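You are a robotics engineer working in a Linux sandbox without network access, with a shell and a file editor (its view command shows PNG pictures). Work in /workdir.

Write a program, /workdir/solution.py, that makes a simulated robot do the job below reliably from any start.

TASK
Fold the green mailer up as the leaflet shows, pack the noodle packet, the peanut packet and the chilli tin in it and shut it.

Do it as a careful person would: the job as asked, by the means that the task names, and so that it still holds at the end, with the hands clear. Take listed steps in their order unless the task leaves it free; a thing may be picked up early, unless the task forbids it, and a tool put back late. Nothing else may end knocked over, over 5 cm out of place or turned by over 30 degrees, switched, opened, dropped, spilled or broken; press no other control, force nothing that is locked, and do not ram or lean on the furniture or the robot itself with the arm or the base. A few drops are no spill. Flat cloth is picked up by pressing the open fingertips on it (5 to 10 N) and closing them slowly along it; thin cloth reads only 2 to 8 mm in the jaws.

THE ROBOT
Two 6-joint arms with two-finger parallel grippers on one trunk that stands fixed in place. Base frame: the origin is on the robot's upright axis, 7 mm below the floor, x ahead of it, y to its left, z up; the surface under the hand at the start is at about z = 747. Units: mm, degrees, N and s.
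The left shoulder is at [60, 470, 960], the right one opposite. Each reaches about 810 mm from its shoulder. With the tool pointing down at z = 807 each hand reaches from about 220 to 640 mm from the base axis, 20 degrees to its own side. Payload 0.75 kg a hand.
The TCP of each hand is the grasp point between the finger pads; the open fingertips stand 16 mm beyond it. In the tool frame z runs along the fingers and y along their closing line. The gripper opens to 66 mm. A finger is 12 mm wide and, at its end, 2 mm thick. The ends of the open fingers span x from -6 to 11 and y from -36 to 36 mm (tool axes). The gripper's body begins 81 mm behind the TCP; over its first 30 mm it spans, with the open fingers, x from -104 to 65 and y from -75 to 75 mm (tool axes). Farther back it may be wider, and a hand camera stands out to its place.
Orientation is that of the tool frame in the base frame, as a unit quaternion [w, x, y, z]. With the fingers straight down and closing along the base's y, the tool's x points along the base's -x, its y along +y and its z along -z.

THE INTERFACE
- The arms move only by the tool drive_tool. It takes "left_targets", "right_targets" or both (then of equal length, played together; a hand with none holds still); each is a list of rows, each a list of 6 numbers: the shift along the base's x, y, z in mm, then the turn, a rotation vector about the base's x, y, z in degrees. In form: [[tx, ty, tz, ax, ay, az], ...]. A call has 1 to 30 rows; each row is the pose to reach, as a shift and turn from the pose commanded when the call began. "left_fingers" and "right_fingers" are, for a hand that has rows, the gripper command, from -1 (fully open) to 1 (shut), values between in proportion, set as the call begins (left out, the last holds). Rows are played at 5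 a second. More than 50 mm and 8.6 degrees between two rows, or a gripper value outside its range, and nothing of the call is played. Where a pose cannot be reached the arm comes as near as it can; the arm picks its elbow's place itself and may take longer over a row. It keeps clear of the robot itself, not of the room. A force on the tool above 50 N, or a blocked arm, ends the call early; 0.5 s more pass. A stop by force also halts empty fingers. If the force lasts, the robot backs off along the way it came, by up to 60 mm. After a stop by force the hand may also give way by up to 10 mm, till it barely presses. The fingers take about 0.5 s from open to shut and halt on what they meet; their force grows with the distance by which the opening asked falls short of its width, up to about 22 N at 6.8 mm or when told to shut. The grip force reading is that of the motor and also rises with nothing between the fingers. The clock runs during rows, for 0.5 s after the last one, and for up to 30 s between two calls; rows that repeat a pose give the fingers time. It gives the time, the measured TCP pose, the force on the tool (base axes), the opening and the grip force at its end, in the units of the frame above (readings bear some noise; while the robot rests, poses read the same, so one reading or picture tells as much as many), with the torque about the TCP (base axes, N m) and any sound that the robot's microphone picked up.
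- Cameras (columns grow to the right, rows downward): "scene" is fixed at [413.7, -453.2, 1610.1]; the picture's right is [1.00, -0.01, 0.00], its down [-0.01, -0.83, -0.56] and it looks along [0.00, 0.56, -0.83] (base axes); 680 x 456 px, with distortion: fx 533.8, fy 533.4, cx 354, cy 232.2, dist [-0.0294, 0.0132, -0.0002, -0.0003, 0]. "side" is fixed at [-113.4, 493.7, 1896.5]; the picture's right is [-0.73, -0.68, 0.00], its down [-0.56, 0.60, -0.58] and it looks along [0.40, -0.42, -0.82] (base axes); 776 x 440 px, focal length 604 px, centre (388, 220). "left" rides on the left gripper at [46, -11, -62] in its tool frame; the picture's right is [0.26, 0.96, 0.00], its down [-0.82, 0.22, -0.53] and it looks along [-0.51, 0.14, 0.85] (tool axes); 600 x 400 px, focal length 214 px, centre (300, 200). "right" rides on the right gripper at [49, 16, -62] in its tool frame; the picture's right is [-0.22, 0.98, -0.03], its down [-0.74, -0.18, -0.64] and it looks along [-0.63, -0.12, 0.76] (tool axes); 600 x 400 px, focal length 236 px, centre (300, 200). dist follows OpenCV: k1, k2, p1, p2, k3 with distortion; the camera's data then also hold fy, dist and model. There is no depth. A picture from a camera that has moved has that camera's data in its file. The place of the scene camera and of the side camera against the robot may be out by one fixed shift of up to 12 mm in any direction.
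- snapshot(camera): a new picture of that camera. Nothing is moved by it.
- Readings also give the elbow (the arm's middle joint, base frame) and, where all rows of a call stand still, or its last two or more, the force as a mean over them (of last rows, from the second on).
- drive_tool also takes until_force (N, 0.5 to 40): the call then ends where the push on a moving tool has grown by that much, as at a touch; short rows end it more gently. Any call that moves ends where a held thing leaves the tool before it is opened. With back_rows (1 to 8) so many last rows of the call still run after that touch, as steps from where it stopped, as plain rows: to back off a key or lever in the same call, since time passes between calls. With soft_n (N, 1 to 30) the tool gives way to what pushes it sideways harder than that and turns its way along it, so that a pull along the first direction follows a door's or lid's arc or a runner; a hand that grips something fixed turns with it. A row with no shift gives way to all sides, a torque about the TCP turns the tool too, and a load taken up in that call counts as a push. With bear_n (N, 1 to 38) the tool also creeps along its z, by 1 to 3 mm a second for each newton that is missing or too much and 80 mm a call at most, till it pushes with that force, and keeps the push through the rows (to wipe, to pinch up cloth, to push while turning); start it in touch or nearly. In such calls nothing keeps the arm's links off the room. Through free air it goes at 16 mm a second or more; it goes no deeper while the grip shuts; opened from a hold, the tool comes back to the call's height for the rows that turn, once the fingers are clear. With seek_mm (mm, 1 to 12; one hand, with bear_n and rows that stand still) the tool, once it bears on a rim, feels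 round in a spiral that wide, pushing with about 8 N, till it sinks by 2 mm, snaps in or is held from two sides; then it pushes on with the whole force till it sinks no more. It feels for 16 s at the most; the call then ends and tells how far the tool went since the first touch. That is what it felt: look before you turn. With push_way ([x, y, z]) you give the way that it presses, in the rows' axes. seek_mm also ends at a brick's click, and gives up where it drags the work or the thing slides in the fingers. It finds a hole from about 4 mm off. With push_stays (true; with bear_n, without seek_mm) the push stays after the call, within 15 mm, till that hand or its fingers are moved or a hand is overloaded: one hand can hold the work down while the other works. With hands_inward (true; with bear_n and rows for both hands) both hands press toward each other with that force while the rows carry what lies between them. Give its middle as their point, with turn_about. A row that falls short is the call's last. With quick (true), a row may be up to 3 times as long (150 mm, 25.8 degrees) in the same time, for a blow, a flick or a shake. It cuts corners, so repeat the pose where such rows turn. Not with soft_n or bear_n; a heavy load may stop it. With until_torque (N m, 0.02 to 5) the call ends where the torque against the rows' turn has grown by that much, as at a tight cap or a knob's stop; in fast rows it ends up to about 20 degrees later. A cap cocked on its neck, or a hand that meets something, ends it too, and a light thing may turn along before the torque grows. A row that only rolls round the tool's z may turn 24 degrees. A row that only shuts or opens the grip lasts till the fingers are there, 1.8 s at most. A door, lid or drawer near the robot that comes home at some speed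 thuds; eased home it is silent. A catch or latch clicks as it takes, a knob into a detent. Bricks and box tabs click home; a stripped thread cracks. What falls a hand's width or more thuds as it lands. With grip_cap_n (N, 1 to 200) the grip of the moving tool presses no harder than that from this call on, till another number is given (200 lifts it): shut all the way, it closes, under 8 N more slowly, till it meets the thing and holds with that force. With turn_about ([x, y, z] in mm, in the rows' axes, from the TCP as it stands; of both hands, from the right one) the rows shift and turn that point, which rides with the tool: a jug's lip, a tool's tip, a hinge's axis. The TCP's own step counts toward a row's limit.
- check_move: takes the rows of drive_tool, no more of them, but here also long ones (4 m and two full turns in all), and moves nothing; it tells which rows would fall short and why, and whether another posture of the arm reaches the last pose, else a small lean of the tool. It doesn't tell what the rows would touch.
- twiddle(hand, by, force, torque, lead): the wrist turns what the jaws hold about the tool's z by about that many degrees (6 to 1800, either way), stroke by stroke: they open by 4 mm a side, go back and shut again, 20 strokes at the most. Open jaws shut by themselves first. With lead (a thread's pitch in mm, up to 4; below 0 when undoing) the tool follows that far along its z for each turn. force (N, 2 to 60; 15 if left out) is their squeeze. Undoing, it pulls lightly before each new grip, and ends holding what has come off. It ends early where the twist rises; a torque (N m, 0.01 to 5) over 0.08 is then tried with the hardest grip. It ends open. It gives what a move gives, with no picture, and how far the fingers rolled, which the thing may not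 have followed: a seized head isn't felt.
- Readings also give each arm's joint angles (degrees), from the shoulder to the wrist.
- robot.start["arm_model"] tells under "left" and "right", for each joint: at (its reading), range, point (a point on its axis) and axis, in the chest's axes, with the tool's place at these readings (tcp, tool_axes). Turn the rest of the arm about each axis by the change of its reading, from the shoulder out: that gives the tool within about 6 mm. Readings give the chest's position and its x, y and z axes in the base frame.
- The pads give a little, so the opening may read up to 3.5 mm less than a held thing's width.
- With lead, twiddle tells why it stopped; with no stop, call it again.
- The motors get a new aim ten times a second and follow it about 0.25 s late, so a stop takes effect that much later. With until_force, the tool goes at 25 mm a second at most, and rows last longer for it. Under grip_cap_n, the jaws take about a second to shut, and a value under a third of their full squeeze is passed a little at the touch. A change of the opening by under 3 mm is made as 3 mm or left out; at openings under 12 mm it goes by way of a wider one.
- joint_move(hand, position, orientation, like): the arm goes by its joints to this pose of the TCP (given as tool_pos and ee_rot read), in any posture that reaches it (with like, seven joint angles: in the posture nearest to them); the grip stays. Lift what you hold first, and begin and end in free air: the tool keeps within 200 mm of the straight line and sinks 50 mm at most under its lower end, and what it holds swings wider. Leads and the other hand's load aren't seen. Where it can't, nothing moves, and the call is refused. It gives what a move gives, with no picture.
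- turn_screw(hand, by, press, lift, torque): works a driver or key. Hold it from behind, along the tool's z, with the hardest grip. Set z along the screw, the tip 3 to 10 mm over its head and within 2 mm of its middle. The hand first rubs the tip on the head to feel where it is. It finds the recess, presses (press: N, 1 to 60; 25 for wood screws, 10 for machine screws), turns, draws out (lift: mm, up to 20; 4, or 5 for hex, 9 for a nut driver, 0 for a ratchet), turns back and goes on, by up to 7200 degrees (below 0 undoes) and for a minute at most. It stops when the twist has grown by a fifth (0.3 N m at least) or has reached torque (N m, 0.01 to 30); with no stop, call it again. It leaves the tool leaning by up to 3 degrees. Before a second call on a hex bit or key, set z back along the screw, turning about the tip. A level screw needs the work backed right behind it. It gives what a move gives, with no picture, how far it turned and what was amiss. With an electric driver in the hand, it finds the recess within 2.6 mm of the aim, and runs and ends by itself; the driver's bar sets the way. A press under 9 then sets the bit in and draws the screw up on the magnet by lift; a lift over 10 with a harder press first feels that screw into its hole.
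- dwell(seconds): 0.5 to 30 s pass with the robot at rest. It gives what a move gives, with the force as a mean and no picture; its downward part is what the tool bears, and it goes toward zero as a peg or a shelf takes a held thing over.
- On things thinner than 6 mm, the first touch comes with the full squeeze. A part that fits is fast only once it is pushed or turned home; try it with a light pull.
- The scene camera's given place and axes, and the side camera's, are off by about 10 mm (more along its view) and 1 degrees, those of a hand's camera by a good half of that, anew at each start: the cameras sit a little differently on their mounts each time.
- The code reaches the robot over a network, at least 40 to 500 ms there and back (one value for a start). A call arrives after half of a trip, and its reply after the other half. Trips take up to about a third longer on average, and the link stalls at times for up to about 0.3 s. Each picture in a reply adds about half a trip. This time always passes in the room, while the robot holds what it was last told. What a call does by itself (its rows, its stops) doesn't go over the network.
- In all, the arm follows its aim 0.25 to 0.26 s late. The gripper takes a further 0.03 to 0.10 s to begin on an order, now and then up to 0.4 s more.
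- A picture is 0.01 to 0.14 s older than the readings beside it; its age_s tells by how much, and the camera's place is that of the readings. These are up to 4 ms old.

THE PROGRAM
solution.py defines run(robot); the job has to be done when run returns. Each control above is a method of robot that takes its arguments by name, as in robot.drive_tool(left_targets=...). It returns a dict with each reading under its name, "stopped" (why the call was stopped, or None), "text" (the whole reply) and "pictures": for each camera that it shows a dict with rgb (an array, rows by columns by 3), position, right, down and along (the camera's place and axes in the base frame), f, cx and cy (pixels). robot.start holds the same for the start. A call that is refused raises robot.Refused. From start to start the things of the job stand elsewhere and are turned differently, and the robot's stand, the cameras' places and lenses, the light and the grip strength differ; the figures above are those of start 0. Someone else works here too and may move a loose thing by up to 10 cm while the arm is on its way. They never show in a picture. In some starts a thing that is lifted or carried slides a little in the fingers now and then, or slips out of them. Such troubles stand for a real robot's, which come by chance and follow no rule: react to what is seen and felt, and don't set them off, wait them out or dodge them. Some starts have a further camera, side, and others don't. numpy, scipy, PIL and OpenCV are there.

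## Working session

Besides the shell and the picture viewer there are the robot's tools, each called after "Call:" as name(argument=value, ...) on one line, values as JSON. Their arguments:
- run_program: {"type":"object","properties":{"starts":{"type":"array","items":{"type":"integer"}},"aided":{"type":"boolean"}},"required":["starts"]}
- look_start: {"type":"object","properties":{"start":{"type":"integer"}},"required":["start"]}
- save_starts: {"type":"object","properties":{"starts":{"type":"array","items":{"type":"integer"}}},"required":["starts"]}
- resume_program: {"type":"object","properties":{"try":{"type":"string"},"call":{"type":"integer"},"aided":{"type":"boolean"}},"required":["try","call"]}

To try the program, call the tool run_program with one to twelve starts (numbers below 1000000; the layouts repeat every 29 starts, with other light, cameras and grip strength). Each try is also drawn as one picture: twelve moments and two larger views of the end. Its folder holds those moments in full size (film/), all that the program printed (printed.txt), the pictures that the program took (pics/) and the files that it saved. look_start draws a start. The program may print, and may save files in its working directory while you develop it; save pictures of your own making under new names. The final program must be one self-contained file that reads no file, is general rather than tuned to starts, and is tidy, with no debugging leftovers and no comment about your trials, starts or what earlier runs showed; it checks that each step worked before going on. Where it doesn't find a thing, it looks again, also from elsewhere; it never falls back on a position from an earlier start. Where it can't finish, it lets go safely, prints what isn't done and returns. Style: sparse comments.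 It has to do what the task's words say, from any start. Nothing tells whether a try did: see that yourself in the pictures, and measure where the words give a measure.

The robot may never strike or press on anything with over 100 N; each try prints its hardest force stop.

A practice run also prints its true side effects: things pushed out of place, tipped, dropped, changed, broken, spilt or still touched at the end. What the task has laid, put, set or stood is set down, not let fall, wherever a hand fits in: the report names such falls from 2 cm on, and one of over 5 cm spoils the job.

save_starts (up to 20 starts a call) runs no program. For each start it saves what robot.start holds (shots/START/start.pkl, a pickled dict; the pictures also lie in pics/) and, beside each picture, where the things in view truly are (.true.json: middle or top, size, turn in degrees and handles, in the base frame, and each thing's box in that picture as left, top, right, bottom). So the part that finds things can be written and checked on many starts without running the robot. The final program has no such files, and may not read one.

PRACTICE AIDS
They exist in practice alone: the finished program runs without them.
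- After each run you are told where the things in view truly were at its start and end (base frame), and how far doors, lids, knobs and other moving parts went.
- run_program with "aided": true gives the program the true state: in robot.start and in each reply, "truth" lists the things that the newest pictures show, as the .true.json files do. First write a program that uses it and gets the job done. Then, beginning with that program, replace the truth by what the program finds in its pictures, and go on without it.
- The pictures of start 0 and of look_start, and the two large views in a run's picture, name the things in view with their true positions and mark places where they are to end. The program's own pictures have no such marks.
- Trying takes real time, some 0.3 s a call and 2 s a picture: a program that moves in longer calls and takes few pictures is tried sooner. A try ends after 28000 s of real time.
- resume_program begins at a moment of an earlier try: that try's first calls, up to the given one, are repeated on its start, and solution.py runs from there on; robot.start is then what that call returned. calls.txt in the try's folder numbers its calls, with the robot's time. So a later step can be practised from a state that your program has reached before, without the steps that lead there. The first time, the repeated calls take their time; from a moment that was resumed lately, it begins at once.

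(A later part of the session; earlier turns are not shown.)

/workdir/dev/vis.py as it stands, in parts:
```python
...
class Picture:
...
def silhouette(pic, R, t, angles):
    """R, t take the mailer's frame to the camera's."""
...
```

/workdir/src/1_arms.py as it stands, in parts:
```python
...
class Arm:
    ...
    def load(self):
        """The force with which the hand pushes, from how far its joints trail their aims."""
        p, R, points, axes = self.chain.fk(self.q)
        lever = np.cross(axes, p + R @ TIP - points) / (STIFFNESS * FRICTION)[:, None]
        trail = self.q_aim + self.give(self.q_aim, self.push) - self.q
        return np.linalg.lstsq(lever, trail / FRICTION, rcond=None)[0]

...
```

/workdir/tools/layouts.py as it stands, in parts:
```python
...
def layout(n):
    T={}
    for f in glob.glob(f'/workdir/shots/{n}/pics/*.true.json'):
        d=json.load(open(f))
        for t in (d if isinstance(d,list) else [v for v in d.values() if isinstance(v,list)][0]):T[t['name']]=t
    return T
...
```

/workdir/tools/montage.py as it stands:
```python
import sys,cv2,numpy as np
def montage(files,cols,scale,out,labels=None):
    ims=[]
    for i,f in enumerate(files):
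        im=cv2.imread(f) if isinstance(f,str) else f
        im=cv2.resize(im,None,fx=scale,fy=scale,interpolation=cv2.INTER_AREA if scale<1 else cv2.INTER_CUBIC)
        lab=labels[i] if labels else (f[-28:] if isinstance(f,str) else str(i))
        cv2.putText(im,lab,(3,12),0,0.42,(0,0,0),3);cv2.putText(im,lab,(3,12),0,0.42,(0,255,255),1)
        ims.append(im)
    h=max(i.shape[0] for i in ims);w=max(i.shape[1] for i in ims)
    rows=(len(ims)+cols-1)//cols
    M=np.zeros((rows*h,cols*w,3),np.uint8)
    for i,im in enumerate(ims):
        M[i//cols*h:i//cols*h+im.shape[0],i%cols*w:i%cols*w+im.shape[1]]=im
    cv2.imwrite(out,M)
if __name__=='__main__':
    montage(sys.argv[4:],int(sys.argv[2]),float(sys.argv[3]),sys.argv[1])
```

```bash
cd /workdir && cat tools/calib2.py; cat tools/layouts.py | head -40; cat tools/mock.py; cat mk; cat runs/004_start0/solution.py | head -80
```

```text
import sys;sys.path.insert(0,'/workdir/dev');sys.path.insert(0,'/workdir/tools')
from vis import *
import pickle
from scipy.optimize import least_squares
np.set_printoptions(precision=2,suppress=True,linewidth=170)
D=pickle.load(open('view/cal.pkl','rb'))
def grav(ch,q):
    p,R,P,A=ch.fk(q,True)
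    ms=[(1,0.79,(P[1]+P[2])/2*0.6+P[2]*0.4),(2,0.32,P[2]*.5+P[3]*.5),(3,0.41,(P[3]+P[4])/2),(4,0.115,P[4]*.55+P[5]*.45),(5,0.85,p+R@[-15,0,-100])]
    return np.array([sum(np.cross(c-P[j],[0,0,-9.81e-3*m])@A[j] for k,m,c in ms if k>=j) for j in range(6)])
for run in sorted({d['run'] for d in D}):
  for h in('right','left'):
    S=[d for d in D if d['run']==run and d['cam']==h]
    ch=Chain(S[0]['st'],h);prev=None
    for d in S:
        d['q']=np.array(d['r'][h+'_joint angles'])[JOINTS];p=np.array(d['r'][h+'_tool_pos']);R=from_quat(d['r'][h+'_ee_rot'])
        d['fkerr']=ch.fk(d['q'])[0]-p
        d['p'],d['R']=p,R;pic=d['pic'];d['cp']=pic['position'];d['cR']=Rot.from_matrix(np.array([pic['right'],pic['down'],pic['along']]).T).as_matrix()
        d['g']=grav(ch,d['q']);d['dir']=np.sign(d['q']-prev) if prev is not None else np.zeros(6);prev=d['q']
        d['qc']=ch.ik(*d['cmd'][h],d['q'])[0]
    print(run,h,'fk err',np.abs([d['fkerr'] for d in S]).max(0),'track err mean',np.mean([d['q']-d['qc'] for d in S],0),'sd',np.std([d['q']-d['qc'] for d in S],0),'pos',np.std([d['p']-d['cmd'][h][0] for d in S],0))
    S=[d for d in S if d['n']>100]
    for name,use in(('off',[1,1,0,0,0,0]),('off+grav',[1,1,1,0,0,0]),('off+grav+sign',[1,1,1,1,0,0]),('off+grav+dir',[1,1,1,0,1,0]),('off+grav+gain',[1,1,1,0,0,1]),('all',[1]*6)):
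        def res(x,raw=False):
            a=x[:36].reshape(6,6)*np.array(use)[:,None];o=[]
            for d in S:
                p0,R0=ch.fk(d['q']);p1,R1=ch.fk(d['q']+a[0]+a[2]*d['g']+a[3]*np.tanh(d['g']/0.05)+a[4]*d['dir']+a[5]*(d['q']-ch.at)/100)
                cp=p1+R1@(R0.T@(d['cp']-p0)+a[1,:3]);cR=R1@expm(a[1,3:])@R0.T@d['cR']
                Q=rot((0,0,1),x[39]);cp=Q@(cp-d['tm'])+d['tm']+x[36:39];cR=Q@cR
                e=np.r_[cp-d['cp'],logm(cR@d['cR'].T)]-d['x']
                o.append(e if raw else e/[1,1,1,.3,.3,.3])
            return np.array(o) if raw else np.r_[np.ravel(o),x[:36]/10,x[36:]/0.3]
        s=least_squares(res,np.zeros(40));a=s.x[:36].reshape(6,6)
        print(' ',name,'rms',res(s.x,1).std(0),*([a[i] for i in range(6) if use[i]] if name in('all','off+grav') else []))
import sys,json,glob,pickle; sys.path.insert(0,'/workdir/dev')
from vis import *
def layout(n):
    T={}
    for f in glob.glob(f'/workdir/shots/{n}/pics/*.true.json'):
        d=json.load(open(f))
        for t in (d if isinstance(d,list) else [v for v in d.values() if isinstance(v,list)][0]):T[t['name']]=t
    return T
if __name__=='__main__':
    import geo
    ims=[];k=.24
    for n in range(29):
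        T=layout(n);im=np.full((200,260,3),255,np.uint8)
        px=lambda p:np.round(np.c_[130-np.array(p)[...,1].ravel()*k,198-np.array(p)[...,0].ravel()*k]).astype(np.int32)
        cv2.rectangle(im,(0,int(198-183*k)),(258,200),(150,150,150),-1)
        if 'green mailer' in T:
            M=T['green mailer'];R=rot(np.eye(3)[2],M['yaw']+90)[:2,:2]
            for _,_,_,p in PANELS.values():cv2.polylines(im,[px(np.array(p)@R.T+M['centre'][:2])],True,(0,140,0))
        for nm,col in(('small goods board',(0,120,200)),('noodle packet',(0,0,0)),('peanut packet',(0,100,255)),('chilli tin',(0,0,255))):
            if nm in T:
                t=T[nm];R=rot(np.eye(3)[2],t['yaw'])[:2,:2];cv2.polylines(im,[px((np.array([[1,1],[1,-1],[-1,-1],[-1,1]])*t['size'][:2]/2)@R.T+t['centre'][:2])],True,col)
        for y in(470,-470):
            for r in(606,745):cv2.circle(im,tuple(map(int,px([60,y])[0])),int(r*k),(255,170,170))
        cv2.putText(im,str(n),(3,14),0,.5,(0,0,0));cv2.rectangle(im,(0,0),(259,199),(0,0,0));ims.append(im)
    geo.sheet(ims,'/workdir/view/a.png',6)
    print(layout(0).keys(),layout(0)['noodle packet'])
import sys;sys.path.insert(0,'/workdir/dev')
from kin import *
import pickle,runpy,copy,io,contextlib
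x=np.load('/workdir/runs/004_start0/cal.npy');CAL={'left':x[4:10],'right':x[16:22]};TABLE=747.4+x[2]
class Mock:
    class Refused(Exception):pass
    def __init__(s,st):
        s.start=st;s.r=dict(st);s.ch={h:Chain(st,h) for h in('left','right')};s.q={h:s.ch[h].at.copy() for h in s.ch};s._n=0
        import motion;motion.STIFFNESS*=1e3;s.arms={h:motion.Arm(st,h) for h in s.ch};s.qr={h:s.q[h].copy() for h in s.ch}
        for h in s.ch:s.q[h]=s.q[h]-s.arms[h].sag(s.q[h])
    def to(s,h,p,R,near=None):
        q,m=s.ch[h].ik(p,R,s.q[h] if near is None else near)
        if m<0:print('LIMIT',s._n,h,q.round(),file=sys.stderr)
        if near is None and np.abs(q-s.q[h]).max()>25:print('FAST',s._n,h,s.q[h].round(),q.round(),file=sys.stderr)
        s.q[h]=q;a=s.arms[h];c=q+a.sag(q);q0=s.qr[h];q1=np.clip(s.qr[h],c-a.friction,c+a.friction)
        for k in(np.linspace(0,1,10)[1:] if near is not None else[1]):s.qr[h]=q0+(q1-q0)*k;s.look(h)
    def look(s,h):
        import geo
        P={g:s.arms[g].tip_at(s.qr[g]+CAL[g]) for g in s.ch};w={g:s.r[g+'_width'] for g in s.ch}
        V=np.vstack([p[0] for k,p in geo.parts(w[h],h).items() if k[0]!='f'])@P[h][1].T+P[h][0];C=geo.cloud(P[h],w[h],h)
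        for k,d in(('table',V[:,2].min()-TABLE),('platform',np.maximum(C[:,0]-183,C[:,2]-839).min()),('hands',geo.apart(P['left'],w['left'],P['right'],w['right'])-10)):
            if d<s.worst.get((s._n,h,k),0):s.worst[s._n,h,k]=round(d)
    worst={}
    def out(s):
        s._n+=1
        for h in s.ch:
            p,R=s.ch[h].fk(s.qr[h]);s.r[h+'_tool_pos']=p.tolist();s.r[h+'_ee_rot']=to_quat(R);s.r[h+'_joint angles']=np.insert(s.qr[h],2,0).tolist()
        return dict(s.r)
    def joint_move(s,hand,position,orientation,like=None):
        s.to(hand,np.array(position),from_quat(orientation),np.array(like)[JOINTS]);return s.out()
    def drive_tool(s,**k):
        rows={}
        for h in s.ch:
            if h+'_targets' in k:
                p,R=s.ch[h].fk(s.q[h]);assert len(k[h+'_targets'])<=30
                rows[h]=[(h,p+r[:3],expm(r[3:])@R) for r in k[h+'_targets']]
                if h+'_fingers' in k:s.r[h+'_width']=33*(1-k[h+'_fingers'])
        for both in zip(*rows.values()):
            for r in both:s.to(*r)
        return s.out()
    def snapshot(s,camera):return s.out()
    def dwell(s,seconds):return s.out()
if __name__=='__main__':
    import os;os.chdir('/tmp')
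    st,_=pickle.load(open('/workdir/runs/004_start0/log.pkl','rb'))
    m=Mock(st)
    with contextlib.redirect_stdout(io.StringIO()): runpy.run_path('/workdir/solution.py')['run'](m)
    print('ok',m._n,*(f'#{n}{h[0]}.{k}:{d}' for (n,h,k),d in m.worst.items()))
#!/bin/bash
python3 /workdir/tools/mock.py "$@" 2>&1 | cut -c1-200 > /tmp/mk.txt; head -4 /tmp/mk.txt; [ $(wc -l < /tmp/mk.txt) -gt 4 ] && tail -n +5 /tmp/mk.txt | tail -5; true
import sys; sys.path.insert(0,'/workdir/dev')
from lib0 import *
def run(robot):
    t0=time.time()
    b=Bot(robot); rng=np.random.default_rng(1)
    m=[t for t in robot.start['truth'] if t['name']=='green mailer'][0]; c=np.array(m['centre'])
    park={'left':([330,400,1080],DOWN),'right':([330,-450,1080],DOWN)}
    for h in park: b.jm(h,*park[h])
    b.snap('scene');b.snap('side')
    for h,sg in(('right',-1),('left',1)):
        n=0
        while n<26:
            p=c+[rng.uniform(-70,120),sg*rng.uniform(-100,240),rng.uniform(70,220)]
            az=np.degrees(np.arctan2(p[1]-sg*470,p[0]-60))
            R=rot(Z,az)@rot(Y,-rng.uniform(-20,55))@rot(X,rng.uniform(-35,35))@rot(Z,rng.uniform(-150,150))@DOWN
            q,e=b.ch[h].ik(p,R,b.ch[h].at)
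            if e>1 or q[2]<25 or q[4]<15: continue
            cam=p+R@[47,0,-62];al=R@[-.57,0,.82]
            if al@unit(c+[60,0,0]-cam)<0.8 or (R@[-.82,0,-.57])@unit(c+[60,0,0]-cam)>0.15: continue
            body=np.array([p+R@[x,y,z] for x in(-110,70) for y in(-75,75) for z in(-80,-140)])
            if body[:,2].min()<c[2]+70 or body[:,0].max()>c[0]+250 or body[:,0].min()<200: continue
            try: b.jm(h,p,R)
            except robot.Refused as e: print(e); continue
            b.go(**{h:[(p,R)]})
            b.snap(h);n+=1
        b.jm(h,*park[h])
    b.save();print(time.time()-t0)
```

```bash
cd /workdir && python3 tools/montage.py view/m.png 2 1.0 start0/pics/000_scene.png start0/pics/000_side.png start0/pics/000_left.png start0/pics/000_right.png && ls shots/0 shots/0/pics
```

```text
shots/0:
pics
start.pkl

shots/0/pics:
000_left.json
000_left.png
000_left.true.json
000_right.json
000_right.png
000_right.true.json
000_scene.json
000_scene.png
000_scene.true.json
000_side.json
000_side.png
000_side.true.json
```

View /workdir/view/m.png

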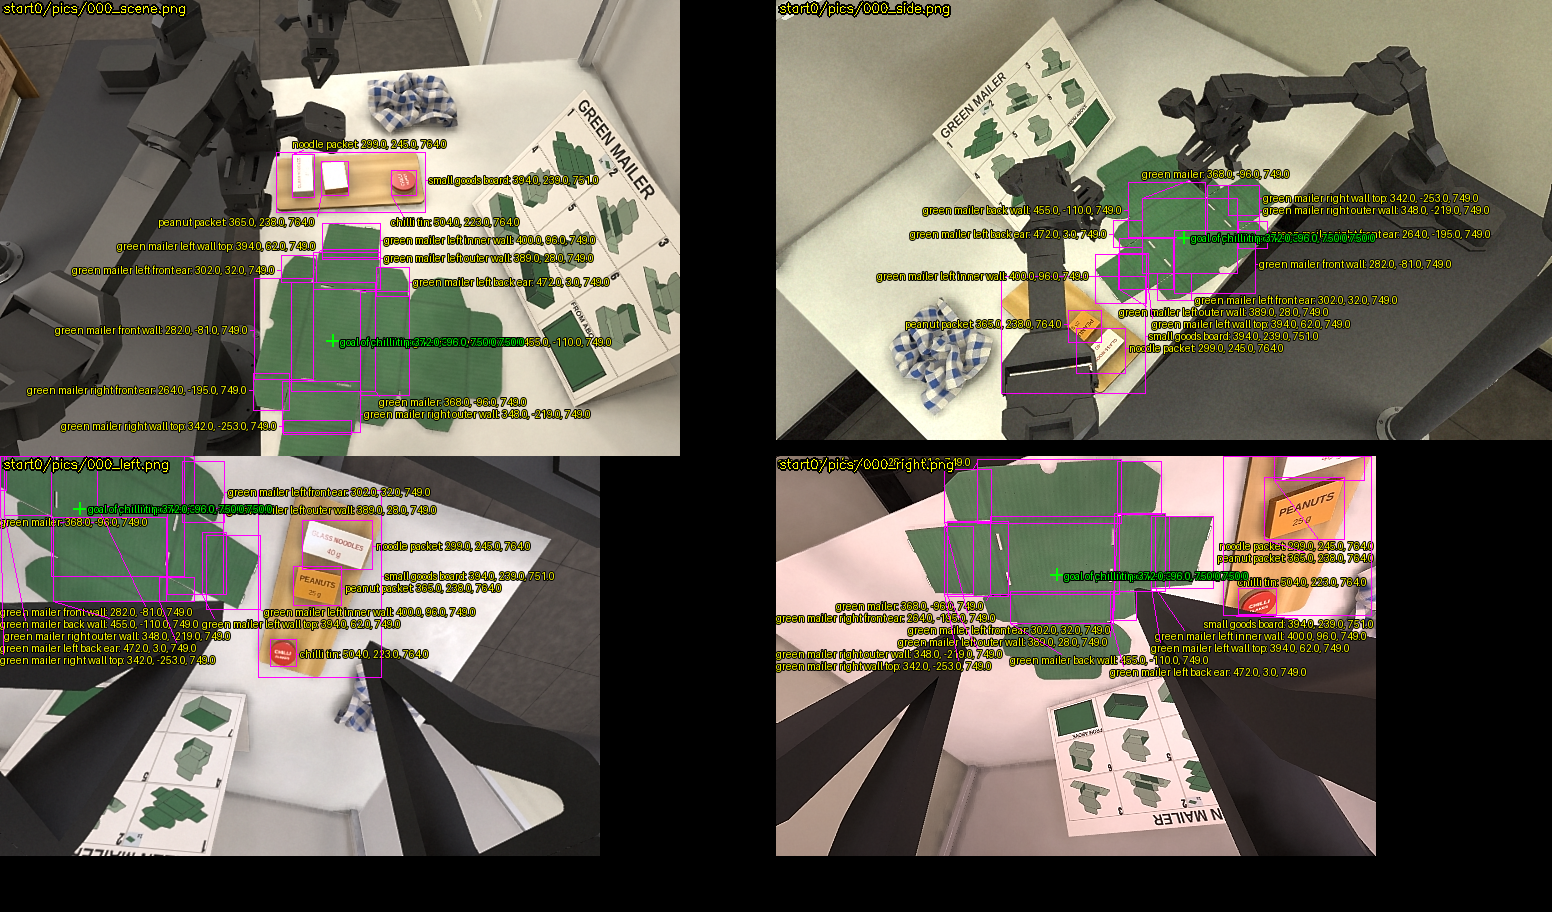

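```bash
cd /workdir && cat tools/bundle0.py; echo ======; cat tools/calib1.py; echo ======; cat tools/leaf0.py; echo =====; cat tools/tops.py
```

```text
import sys;sys.path.insert(0,'/workdir/dev');sys.path.insert(0,'/workdir/tools')
from vis import *
import pickle
from scipy.optimize import least_squares
np.set_printoptions(precision=2,suppress=True,linewidth=170)
D=pickle.load(open('view/cal.pkl','rb'))
OFF={'left':4,'right':16,'scene':28,'side':34}
def campose(x,cam,pic,r,ch):
    o=OFF[cam]
    if cam in('scene','side'): return pic.p+x[o:o+3],expm(x[o+3:o+6])@pic.R
    p,R=toolpose(x,cam,r,ch);p0=np.array(r[cam+'_tool_pos']);R0=from_quat(r[cam+'_ee_rot'])
    return p+R@(R0.T@(pic.p-p0)+x[o+6:o+9]),R@expm(x[o+9:o+12])@R0.T@pic.R
def toolpose(x,h,r,ch):
    o=OFF[h];q=np.array(r[h+'_joint angles'])[JOINTS];p=np.array(r[h+'_tool_pos']);R=from_quat(r[h+'_ee_rot'])
    p0,R0=ch[h].fk(q);p1,R1=ch[h].fk(q+x[o:o+6]);return p+p1-p0,R1@R0.T@R
if __name__=='__main__':
  allr=[]
  for run in sorted({d['run'] for d in D}):
    S=[d for d in D if d['run']==run and d['n']>80];ch={h:Chain(S[0]['st'],h) for h in('left','right')}
    for d in S:d['P']=Picture(d['pic'])
    pri=np.r_[[100]*4,([2,2,2,4,2,4]+[5]*3+[.6]*3)*2,([10]*3+[1]*3)*2]
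    def res(x):
        o=[]
        for d in S:
            idx,face,px,n,_,_=d['ex'];cp,cR=campose(x,d['cam'],d['P'],d['r'],ch)
            P=(S_POINT[idx]+face[:,None]*[0,0,1])@(rot((0,0,1),x[3])@d['Rm']).T+d['tm']+x[:3]
            L=(P-cp)@cR;d['res']=np.sum((d['P'].pixels(L)-px)*n,1);o.append(d['res'])
            d['sens']=np.sum((d['P'].pixels(L+S_OUT[idx]@d['Rm'].T@cR)-d['P'].pixels(L))*n,1)
        return np.r_[np.concatenate(o),x/pri*0.5]
    s=least_squares(res,np.zeros(40),loss='soft_l1',f_scale=3,max_nfev=12);s=least_squares(res,s.x,loss='cauchy',f_scale=.7,max_nfev=12)
    res(s.x);print(run,np.median(np.abs(s.fun)),s.x[:4],*[f'\n {k} {s.x[o:o+(12 if o<28 else 6)]}' for k,o in OFF.items()])
    print(np.array([np.median(np.abs(d['res'])) for d in S]))
    np.save(run+'/cal.npy',s.x)
    allr+=[(d['ex'][0],d['res'],d['sens']) for d in S]
  idx,r,se=[np.concatenate(a) for a in zip(*allr)];names=list(PANELS)
  for i,nm in enumerate(names):
    o=[]
    for e in np.unique(S_EDGE[S_PANEL==i]):
        ks=np.flatnonzero((S_PANEL==i)&(S_EDGE==e));vals=[]
        for kk in np.array_split(ks,min(len(ks),2)):
            m=np.isin(idx,kk)&(se>.6)
            if m.sum()>8:vals.append(round(-np.median(r[m]/se[m]),1))
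        if vals:o.append(f'{e}:'+'/'.join(map(str,vals)))
    print(nm,*o)
======
import sys;sys.path.insert(0,'/workdir/dev');sys.path.insert(0,'/workdir/tools')
from vis import *
import pickle
from montage import montage
def truthpose(tr):
    m=[t for t in tr if t['name']=='green mailer'][0]
    return rot((0,0,1),m['yaw']+90),np.array(m['centre'])
def fitcam(pic,Rm,tm,x0=np.zeros(6),sched=(40,30,20,12,8,5,3,3)):
    x=x0.copy()
    def T(x):
        Rc=expm(x[3:])@pic.R;return Rc.T@Rm,Rc.T@(tm-pic.p-x[:3])
    for reach in sched:
        R,t=T(x);idx,face,px,n,_=silhouette(pic,R,t,{})
        if len(idx)<10:return x,0,9,None
        d=find_edges(pic,px,n,reach);ok=~np.isnan(d)
        if ok.sum()<10:return x,0,9,None
        idx,face,px,n,d=idx[ok],face[ok],px[ok],n[ok],d[ok]
        P=S_POINT[idx]+face[:,None]*[0,0,1]
        J=np.array([np.sum((pic.pixels(P@T(x+e)[0].T+T(x+e)[1])-px)*n,1)/.01 for e in np.eye(6)*.01]).T
        dx=np.zeros(6);pr=1/np.array([10,10,10,4,4,4])**2
        for _ in range(4):
            sg=reach/5;w=1/(1+((d-J@dx)/sg)**2)/sg**2/4
            H=J.T@(J*w[:,None])+np.diag(pr)
            dx=np.linalg.solve(H,J.T@(w*d)-pr*x)
        x+=dx
    r=d-J@dx
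    return x,(np.abs(r)<1).sum(),np.median(np.abs(r)),(idx,face,px+n*d[:,None],n,r,H)
if __name__=='__main__':
  out=[]
  for run in sys.argv[1:]:
    st,log=pickle.load(open(run+'/log.pkl','rb'));Rm,tm=truthpose(st['truth']);ims=[]
    for i,l in enumerate(log):
        if l[0]!='pic':continue
        pic=Picture(l[2]);x,n,med,ex=fitcam(pic,Rm,tm)
        if ex is None: continue
        out.append(dict(run=run,cam=l[1],x=x,n=n,med=med,ex=ex,r=l[3],pic={k:v for k,v in l[2].items()},cmd=log[i-1][1],Rm=Rm,tm=tm,st={k:v for k,v in st.items() if k!='pictures'}))
        im=pic.rgb[:,:,::-1].copy();Rc=expm(x[3:])@pic.R
        _,_,px,_,_=silhouette(pic,Rc.T@Rm,Rc.T@(tm-pic.p-x[:3]),{})
        for p in px:cv2.circle(im,tuple(np.round(p).astype(int)),2,(0,0,255),-1)
        ims.append(im)
        if run==sys.argv[1] and len(ims)%2:print(l[1],x.round(1),n,round(med,2))
    montage(ims[2:50:2],6,0.45,'view/a.png')
  pickle.dump(out,open('view/cal.pkl','wb'))
======
import sys,pickle; sys.path.insert(0,'/workdir/dev');sys.path.insert(0,'/workdir/tools')
from vis import *
from layouts import layout
from scipy.optimize import least_squares
Z=np.eye(3)[2]
obs={25:((544,365),[(1,1,893,421),(-1,1,1027,502),(-1,0,966,598)]),22:((1088,0),[(1,1,1170,77),(-1,1,1293,30),(1,0,1245,216)])}
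pics={n:Picture(pickle.load(open(f'shots/{n}/start.pkl','rb'))['pictures']['scene']) for n in obs};zs={n:layout(n)['green mailer']['centre'][2] for n in obs}
def pt(pose,z,a,h,t):return np.stack([h*np.sin(t),a,h*np.cos(t)],-1)@rot(Z,pose[2]).T+[*pose[:2],z]
def res(x):
    o=[]
    for i,(n,(off,L)) in enumerate(obs.items()):
        p=pics[n]
        for a,h,u,v in L:o+=list(p.pixels((pt(x[3+3*i:6+3*i],zs[n],a*x[0]/2,h*x[1],x[2])-p.p)@p.R)-(np.array([u,v])-off)/.8)
    return o
s=least_squares(res,[400,400,.5,650,-100,0,650,-100,0]);print(s.x.round(2),np.degrees(s.x[2]),np.abs(s.fun).max())
ims=[]
for i,n in enumerate(obs):
    h,a=np.meshgrid(np.arange(450,-30,-1.),np.arange(250,-250,-1.),indexing='ij');p=pics[n];px=p.pixels((pt(s.x[3+3*i:6+3*i],zs[n],a,h,s.x[2])-p.p)@p.R);ims.append(sample(p.rgb,px)[...,::-1])
    k,lab,stt,cen=cv2.connectedComponentsWithStats((sample(p.green,px)>.1).astype(np.uint8))
    print([(round(250-c[0]),round(450-c[1]),int(t[4])) for c,t in zip(cen[1:],stt[1:]) if t[4]>800])
cv2.imwrite('view/a.png',np.hstack(ims))
=====
import sys,pickle; sys.path.insert(0,'/workdir/dev');sys.path.insert(0,'/workdir/tools')
from vis import *
from layouts import layout
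import geo
ims=[];k=5
for n in range(29):
    st=pickle.load(open(f'shots/{n}/start.pkl','rb'));z=layout(n)['green mailer']['centre'][2]
    xs,ys=np.meshgrid(np.arange(1000,0,-k),np.arange(650,-650,-k),indexing='ij');P=np.dstack([xs,ys,np.full(xs.shape,z)])
    out=np.zeros(P.shape,np.uint8)
    for c in('left','right','side','scene'):
        if c not in st['pictures']:continue
        p=Picture(st['pictures'][c]);L=(P-p.p)@p.R;px=p.pixels(L);im=sample(p.rgb,px)
        ok=(px>0).all(2)&(px<[p.w,p.h]).all(2)&(L[...,2]>0)&((im.max(2)>105)|(sample(p.green,px)>.2));out[ok]=im[ok]
    out=out[...,::-1].copy()
    for x in(183,600,700,800):cv2.line(out,(0,(1000-x)//k),(260,(1000-x)//k),(0,0,255))
    cv2.putText(out,str(n),(3,14),0,.5,(0,255,255));ims.append(out)
geo.sheet(ims,'view/a.png',6)
```

```bash
cd /workdir && python3 tools/layouts.py
```

```text
dict_keys(['green mailer', 'noodle packet', 'green mailer inside', 'peanut packet', 'chilli tin', 'small goods board', 'green mailer front wall', 'green mailer left front ear', 'green mailer left inner wall', 'green mailer left outer wall', 'green mailer left wall top', 'green mailer right front ear', 'green mailer right outer wall', 'green mailer back wall', 'green mailer left back ear', 'green mailer right wall top']) {'name': 'noodle packet', 'centre': [299.0, 245.0, 764.0], 'size': [97.0, 43.0, 18.0], 'yaw': 94.0, 'tilt': 0, 'foot_top_z': [756.0, 773.0], 'box': [302, 64, 372, 113]}
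```

View /workdir/view/a.png

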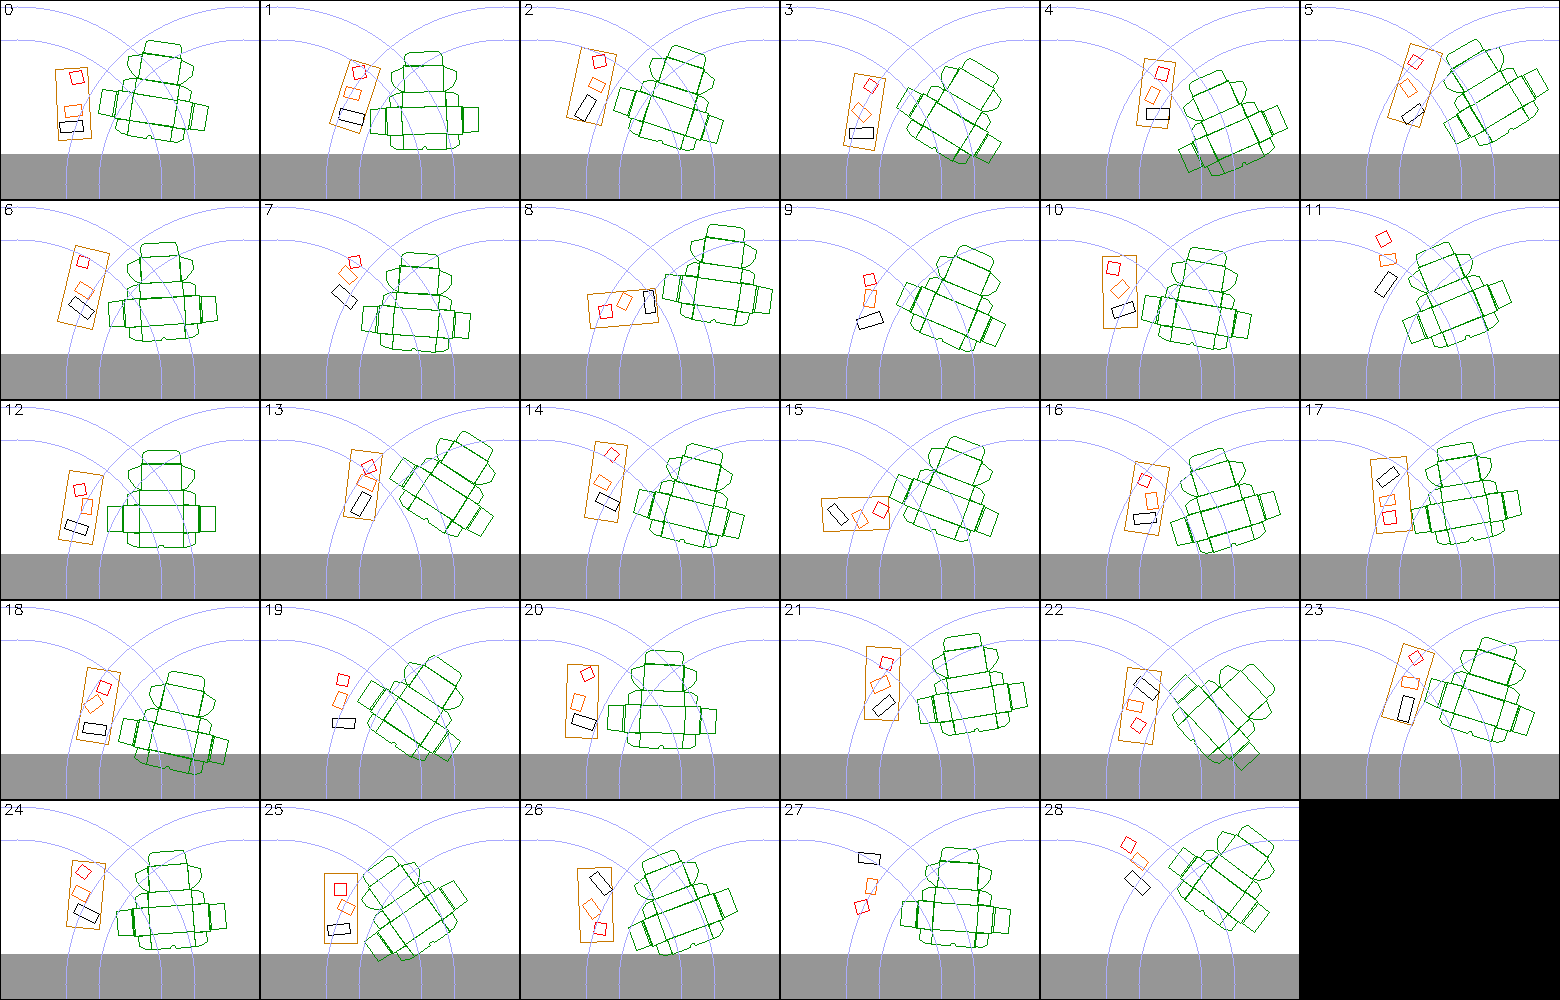

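```bash
cd /workdir && python3 tools/tops.py
```

```text
(no output)
```

View /workdir/view/a.png

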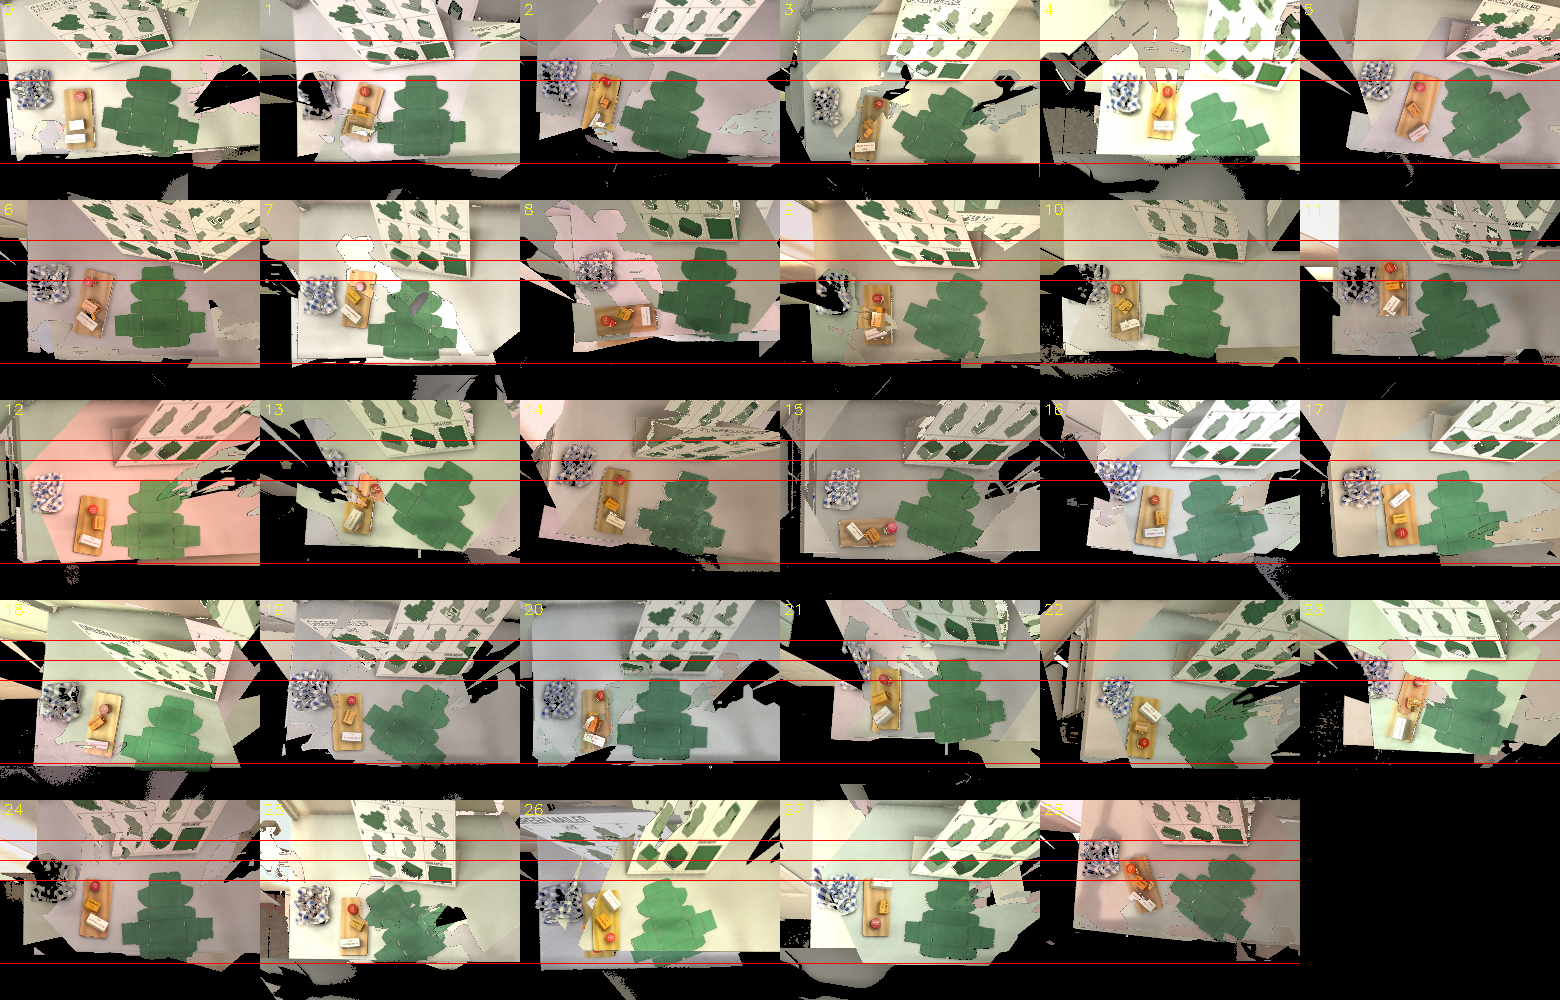

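```bash
cd /workdir && cat > /tmp/t.py <<'E'
import sys,json,pickle;sys.path.insert(0,'tools')
from layouts import *
d=json.load(open('shots/0/pics/000_scene.true.json'))
if isinstance(d,dict):print({k:(v if not isinstance(v,list) or len(v)<5 else len(v)) for k,v in d.items()})
T=layout(0)
for k in('green mailer','green mailer inside','green mailer back wall','small goods board','chilli tin'):print(T[k])
st=pickle.load(open('shots/0/start.pkl','rb'));print(st.keys());print({k:v for k,v in st['pictures']['left'].items() if k!='rgb'})
import glob
st,log=pickle.load(open(glob.glob('runs/094*/log.pkl')[0],'rb'))
for t in log[-1][-1]:
    if t['name'] in('green mailer inside','green mailer lid'):print(t)
E
python3 /tmp/t.py; cat runs/094*/calls.txt | tail -5; ls runs/094*
```

```text
{'time_s': 0.0, 'things': 16}
{'name': 'green mailer', 'centre': [368.0, -96.0, 749.0], 'size': [186.0, 113.0, 3.0], 'yaw': -99.0, 'tilt': 0, 'foot_top_z': [747.0, 750.0], 'box': [51, 0, 184, 120]}
{'name': 'green mailer inside', 'top': [372.0, -96.0, 750.0], 'size': [142.0, 86.0], 'yaw': -99.0}
{'name': 'green mailer back wall', 'centre': [455.0, -110.0, 749.0], 'moves': 'turns', 'axis': [-0.16, -0.99, 0.0], 'pivot': [424.0, -105.0, 749.0], 'now': -0.0, 'shut_open': [90.0, 0.0], 'box': [53, 61, 166, 145]}
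{'name': 'small goods board', 'centre': [394.0, 239.0, 751.0], 'size': [135.0, 298.0, 8.0], 'yaw': -87.0, 'tilt': 0, 'foot_top_z': [747.0, 756.0], 'box': [258, 34, 381, 221]}
{'name': 'chilli tin', 'centre': [504.0, 223.0, 764.0], 'size': [51.0, 51.0, 17.0], 'yaw': 102.0, 'tilt': 0, 'foot_top_z': [756.0, 773.0], 'box': [270, 183, 296, 210]}
dict_keys(['stopped', 'text', 'time_s', 'left_tool_pos', 'left_ee_rot', 'left_contact_force', 'left_moment', 'left_width', 'left_grip_force', 'left_joint angles', 'left_elbow', 'right_tool_pos', 'right_ee_rot', 'right_contact_force', 'right_moment', 'right_width', 'right_grip_force', 'right_joint angles', 'right_elbow', 'chest position', 'chest axes', 'pictures', 'arm_model'])
{'position': array([ 311. ,  205.5, 1123.5]), 'right': array([-0.2612,  0.9651,  0.0172]), 'down': array([0.8251, 0.214 , 0.5229]), 'along': array([ 0.5011,  0.1508, -0.8521]), 'f': 214.4, 'cx': 300.0, 'cy': 200.0, 'age_s': 0.045}
{'name': 'green mailer inside', 'top': [359.0, -54.0, 750.0], 'size': [142.0, 86.0], 'yaw': -88.0}
{'name': 'green mailer lid', 'centre': [356.0, -54.0, 809.0], 'moves': 'turns', 'axis': [0.03, -1.0, 0.0], 'pivot': [411.0, -52.0, 812.0], 'now': 91.4, 'shut_open': [90.0, 0.0]}
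229 421.6 s drive_tool
230 426.1 s drive_tool
231 426.2 s snapshot
232 456.8 s dwell
233 456.9 s snapshot
calls.txt
film
film.png
log.pkl
pics
printed.txt
solution.py
states.pkl
```

```bash
cd /workdir && cat > /tmp/t.py <<'E'
import sys,json,pickle;sys.path.insert(0,'tools')
from layouts import *
np.set_printoptions(precision=2,suppress=True,linewidth=200)
rows={c:[] for c in('scene','side','left','right')}
for n in range(40):
    T=layout(n);st=pickle.load(open(f'shots/{n}/start.pkl','rb'))
    M=T['green mailer'];Rm=rot((0,0,1),M['yaw']+90);tm=np.array(M['centre'])
    for c,d in st['pictures'].items():
        p=Picture(d);m=silhouette(p,p.R.T@Rm,p.R.T@(tm-p.p),{})[-1]
        k=25 if c in('left','right') else 12
        ins=cv2.erode(m,np.ones((2*k+1,)*2))>0;ring=(cv2.dilate(m,np.ones((4*k+1,)*2))>0)&~(cv2.dilate(m,np.ones((2*k+1,)*2))>0)
        w=np.percentile(p.smooth.min(2),90);b=p.smooth.min(2)/w
        g=ins&(p.green>.1);t=ring&(b>.5)&(p.green<.1);a=(b<.45)&(abs(p.green)<.1)
        if g.sum()<200 or t.sum()<200:continue
        rows[c].append([w,*p.cast,*np.median(p.chroma[g],0),np.median(b[g]),*np.median(p.chroma[t],0),np.percentile(b[t],10),*np.median(p.chroma[a],0),np.median(b[a]),p.rgb.shape[1],p.f[0]])
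print('white cast0 cast1 | g0 g1 gb | t0 t1 tb | a0 a1 ab w f')
for c,r in rows.items():print(c,len(r));print(np.percentile(r,[0,10,50,90,100],0))
E
python3 /tmp/t.py
```

```text
white cast0 cast1 | g0 g1 gb | t0 t1 tb | a0 a1 ab w f
scene 40
[[140.29  -0.26  -0.     0.31   0.13   0.37  -0.02  -0.05   0.52  -0.04  -0.05   0.19 680.   319.1 ]
 [156.66  -0.12   0.02   0.34   0.17   0.39  -0.01  -0.03   0.6   -0.03  -0.04   0.23 680.   517.53]
 [176.92  -0.05   0.09   0.39   0.25   0.45   0.    -0.     0.73  -0.01  -0.02   0.29 680.   556.4 ]
 [213.11   0.01   0.16   0.46   0.31   0.51   0.01   0.01   0.9    0.     0.01   0.34 680.   601.1 ]
 [229.98   0.05   0.19   0.47   0.42   0.68   0.03   0.02   0.94   0.02   0.03   0.38 680.   612.6 ]]
side 40
[[139.57  -0.15  -0.01   0.31   0.15   0.37  -0.02  -0.11   0.51  -0.05  -0.06   0.19 776.   408.1 ]
 [154.66  -0.11   0.02   0.36   0.18   0.4   -0.01  -0.04   0.59  -0.02  -0.04   0.23 776.   461.12]
 [182.21  -0.06   0.1    0.4    0.25   0.45   0.    -0.01   0.75  -0.01  -0.02   0.29 776.   592.6 ]
 [213.75   0.01   0.15   0.46   0.32   0.51   0.01   0.01   0.87   0.     0.01   0.33 776.   604.4 ]
 [249.82   0.06   0.2    0.48   0.38   0.62   0.06   0.02   0.91   0.02   0.07   0.38 776.   604.4 ]]
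left 39
[[139.59  -0.2   -0.01   0.32   0.16   0.34  -0.12  -0.05   0.52  -0.07  -0.03   0.12 600.   212.3 ]
 [156.52  -0.12   0.02   0.35   0.19   0.38  -0.01  -0.     0.53  -0.05  -0.01   0.15 600.   215.64]
 [187.57  -0.06   0.08   0.39   0.24   0.46  -0.     0.     0.63  -0.03   0.03   0.19 600.   237.4 ]
 [212.99   0.     0.15   0.45   0.3    0.52   0.01   0.01   0.83   0.     0.05   0.23 600.   259.3 ]
 [231.27   0.04   0.21   0.5    0.35   0.59   0.03   0.17   1.01   0.01   0.07   0.26 600.   262.  ]]
right 40
[[131.19  -0.17  -0.01   0.33   0.12   0.35  -0.01  -0.01   0.57  -0.05  -0.04   0.13 600.   210.4 ]
 [153.19  -0.11   0.05   0.35   0.19   0.38  -0.    -0.01   0.59  -0.04  -0.01   0.15 600.   217.57]
 [181.07  -0.03   0.08   0.4    0.25   0.45   0.    -0.     0.68  -0.01   0.02   0.17 600.   241.55]
 [212.4    0.01   0.14   0.46   0.3    0.52   0.     0.     0.84   0.     0.05   0.21 600.   258.17]
 [238.06   0.05   0.18   0.53   0.39   0.64   0.01   0.01   0.89   0.03   0.1    0.25 600.   263.8 ]]
```

```bash
cd /workdir && timeout 500 python3 tools/calib2.py 2>&1 | cut -c1-130 | grep -v "all\|gain" ; python3 - <<'E'
import sys,pickle;sys.path.insert(0,'dev')
from vis import *
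np.set_printoptions(precision=2,suppress=True,linewidth=200)
st,log=pickle.load(open('runs/004_start12/log.pkl','rb'))
for c in('left','right'):
    P=[Picture(l[2]) for l in log if l[0]=='pic' and l[1]==c]
    print(c,np.percentile([[*p.cast,np.percentile(p.smooth.min(2),90),np.median(p.smooth[p.green>.2][:,1])] for p in P],[0,50,100],0).T.ravel())
E
head -30 runs/004_start0/calls.txt | tr '\n' ';'
```

```text
runs/004_start0 right fk err [0.63 0.58 0.78] track err mean [-0.03  1.03  0.45 -0.06 -0.   -0.07] sd [0.22 0.54 0.39 0.28 0.19 0.
  off rms [0.7  1.54 0.75 0.17 0.13 0.16]
  off+grav rms [0.61 1.53 0.74 0.17 0.14 0.16] [ 1.21  0.58 -1.14 -3.39  0.7   1.33] [-2.22  2.14  3.73 -0.15  0.04 -1.23] [ 0.   
  off+grav+sign rms [0.6  1.51 0.75 0.17 0.14 0.15]
  off+grav+dir rms [0.62 1.47 0.75 0.18 0.14 0.15]
runs/004_start0 left fk err [0.63 0.47 0.57] track err mean [-0.05  1.18  0.59 -0.12  0.07  0.  ] sd [0.24 0.67 0.46 0.29 0.24 0.3
  off rms [1.18 0.97 0.68 0.18 0.16 0.16]
  off+grav rms [1.15 0.97 0.7  0.18 0.18 0.18] [-1.93 -0.96  0.48  5.59 -0.76  0.99] [ -1.72   0.53 -11.68  -0.11   0.06  -1.38] [
  off+grav+sign rms [1.16 0.97 0.7  0.18 0.17 0.18]
  off+grav+dir rms [1.12 0.96 0.69 0.17 0.17 0.2 ]
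runs/004_start12 right fk err [0.39 0.56 0.51] track err mean [ 0.    0.91  0.58 -0.14 -0.    0.08] sd [0.31 0.54 0.48 0.24 0.26 0
  off rms [1.41 1.39 0.98 0.26 0.19 0.18]
  off+grav rms [1.34 1.43 0.75 0.24 0.23 0.18] [-1.44 -1.4   0.15  4.25 -1.58  0.72] [ 6.07  2.68 -3.5   0.19  0.15 -0.96] [-0.   
  off+grav+sign rms [1.32 1.43 0.75 0.24 0.22 0.19]
  off+grav+dir rms [1.34 1.28 0.73 0.23 0.23 0.21]
runs/004_start12 left fk err [0.69 0.56 0.66] track err mean [ 0.01  1.27  0.64 -0.07  0.05  0.04] sd [0.34 0.6  0.46 0.37 0.22 0.
  off rms [0.74 0.59 0.86 0.16 0.14 0.18]
  off+grav rms [0.77 0.56 0.84 0.16 0.16 0.17] [-0.16 -0.32  0.15  0.94 -0.48  3.71] [-5.98  0.61 -1.66  0.73  0.09  2.19] [ 0.   
  off+grav+sign rms [0.76 0.54 0.84 0.16 0.16 0.17]
  off+grav+dir rms [0.79 0.57 0.81 0.15 0.15 0.17]
left [ -0.13  -0.12  -0.1    0.03   0.05   0.12 171.67 199.12 231.81 146.97 164.45 190.02]
right [ -0.08  -0.06  -0.03   0.05   0.06   0.12 152.96 187.62 216.89 131.05 150.41 170.22]
1 1.3 s joint_move;2 3.2 s joint_move;3 3.2 s snapshot;4 3.3 s snapshot;5 5.2 s joint_move;6 6.0 s drive_tool;7 6.0 s snapshot;8 7.8 s joint_move;9 8.6 s drive_tool;10 8.6 s snapshot;11 11.2 s joint_move;12 12.0 s drive_tool;13 12.0 s snapshot;14 13.6 s joint_move;15 14.3 s drive_tool;16 14.4 s snapshot;17 17.1 s joint_move;18 17.8 s drive_tool;19 17.9 s snapshot;20 19.9 s joint_move;21 20.6 s drive_tool;22 20.7 s snapshot;23 23.1 s joint_move;24 23.9 s drive_tool;25 23.9 s snapshot;26 25.0 s joint_move;27 25.8 s drive_tool;28 25.9 s snapshot;29 28.6 s joint_move;30 29.3 s drive_tool;
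```

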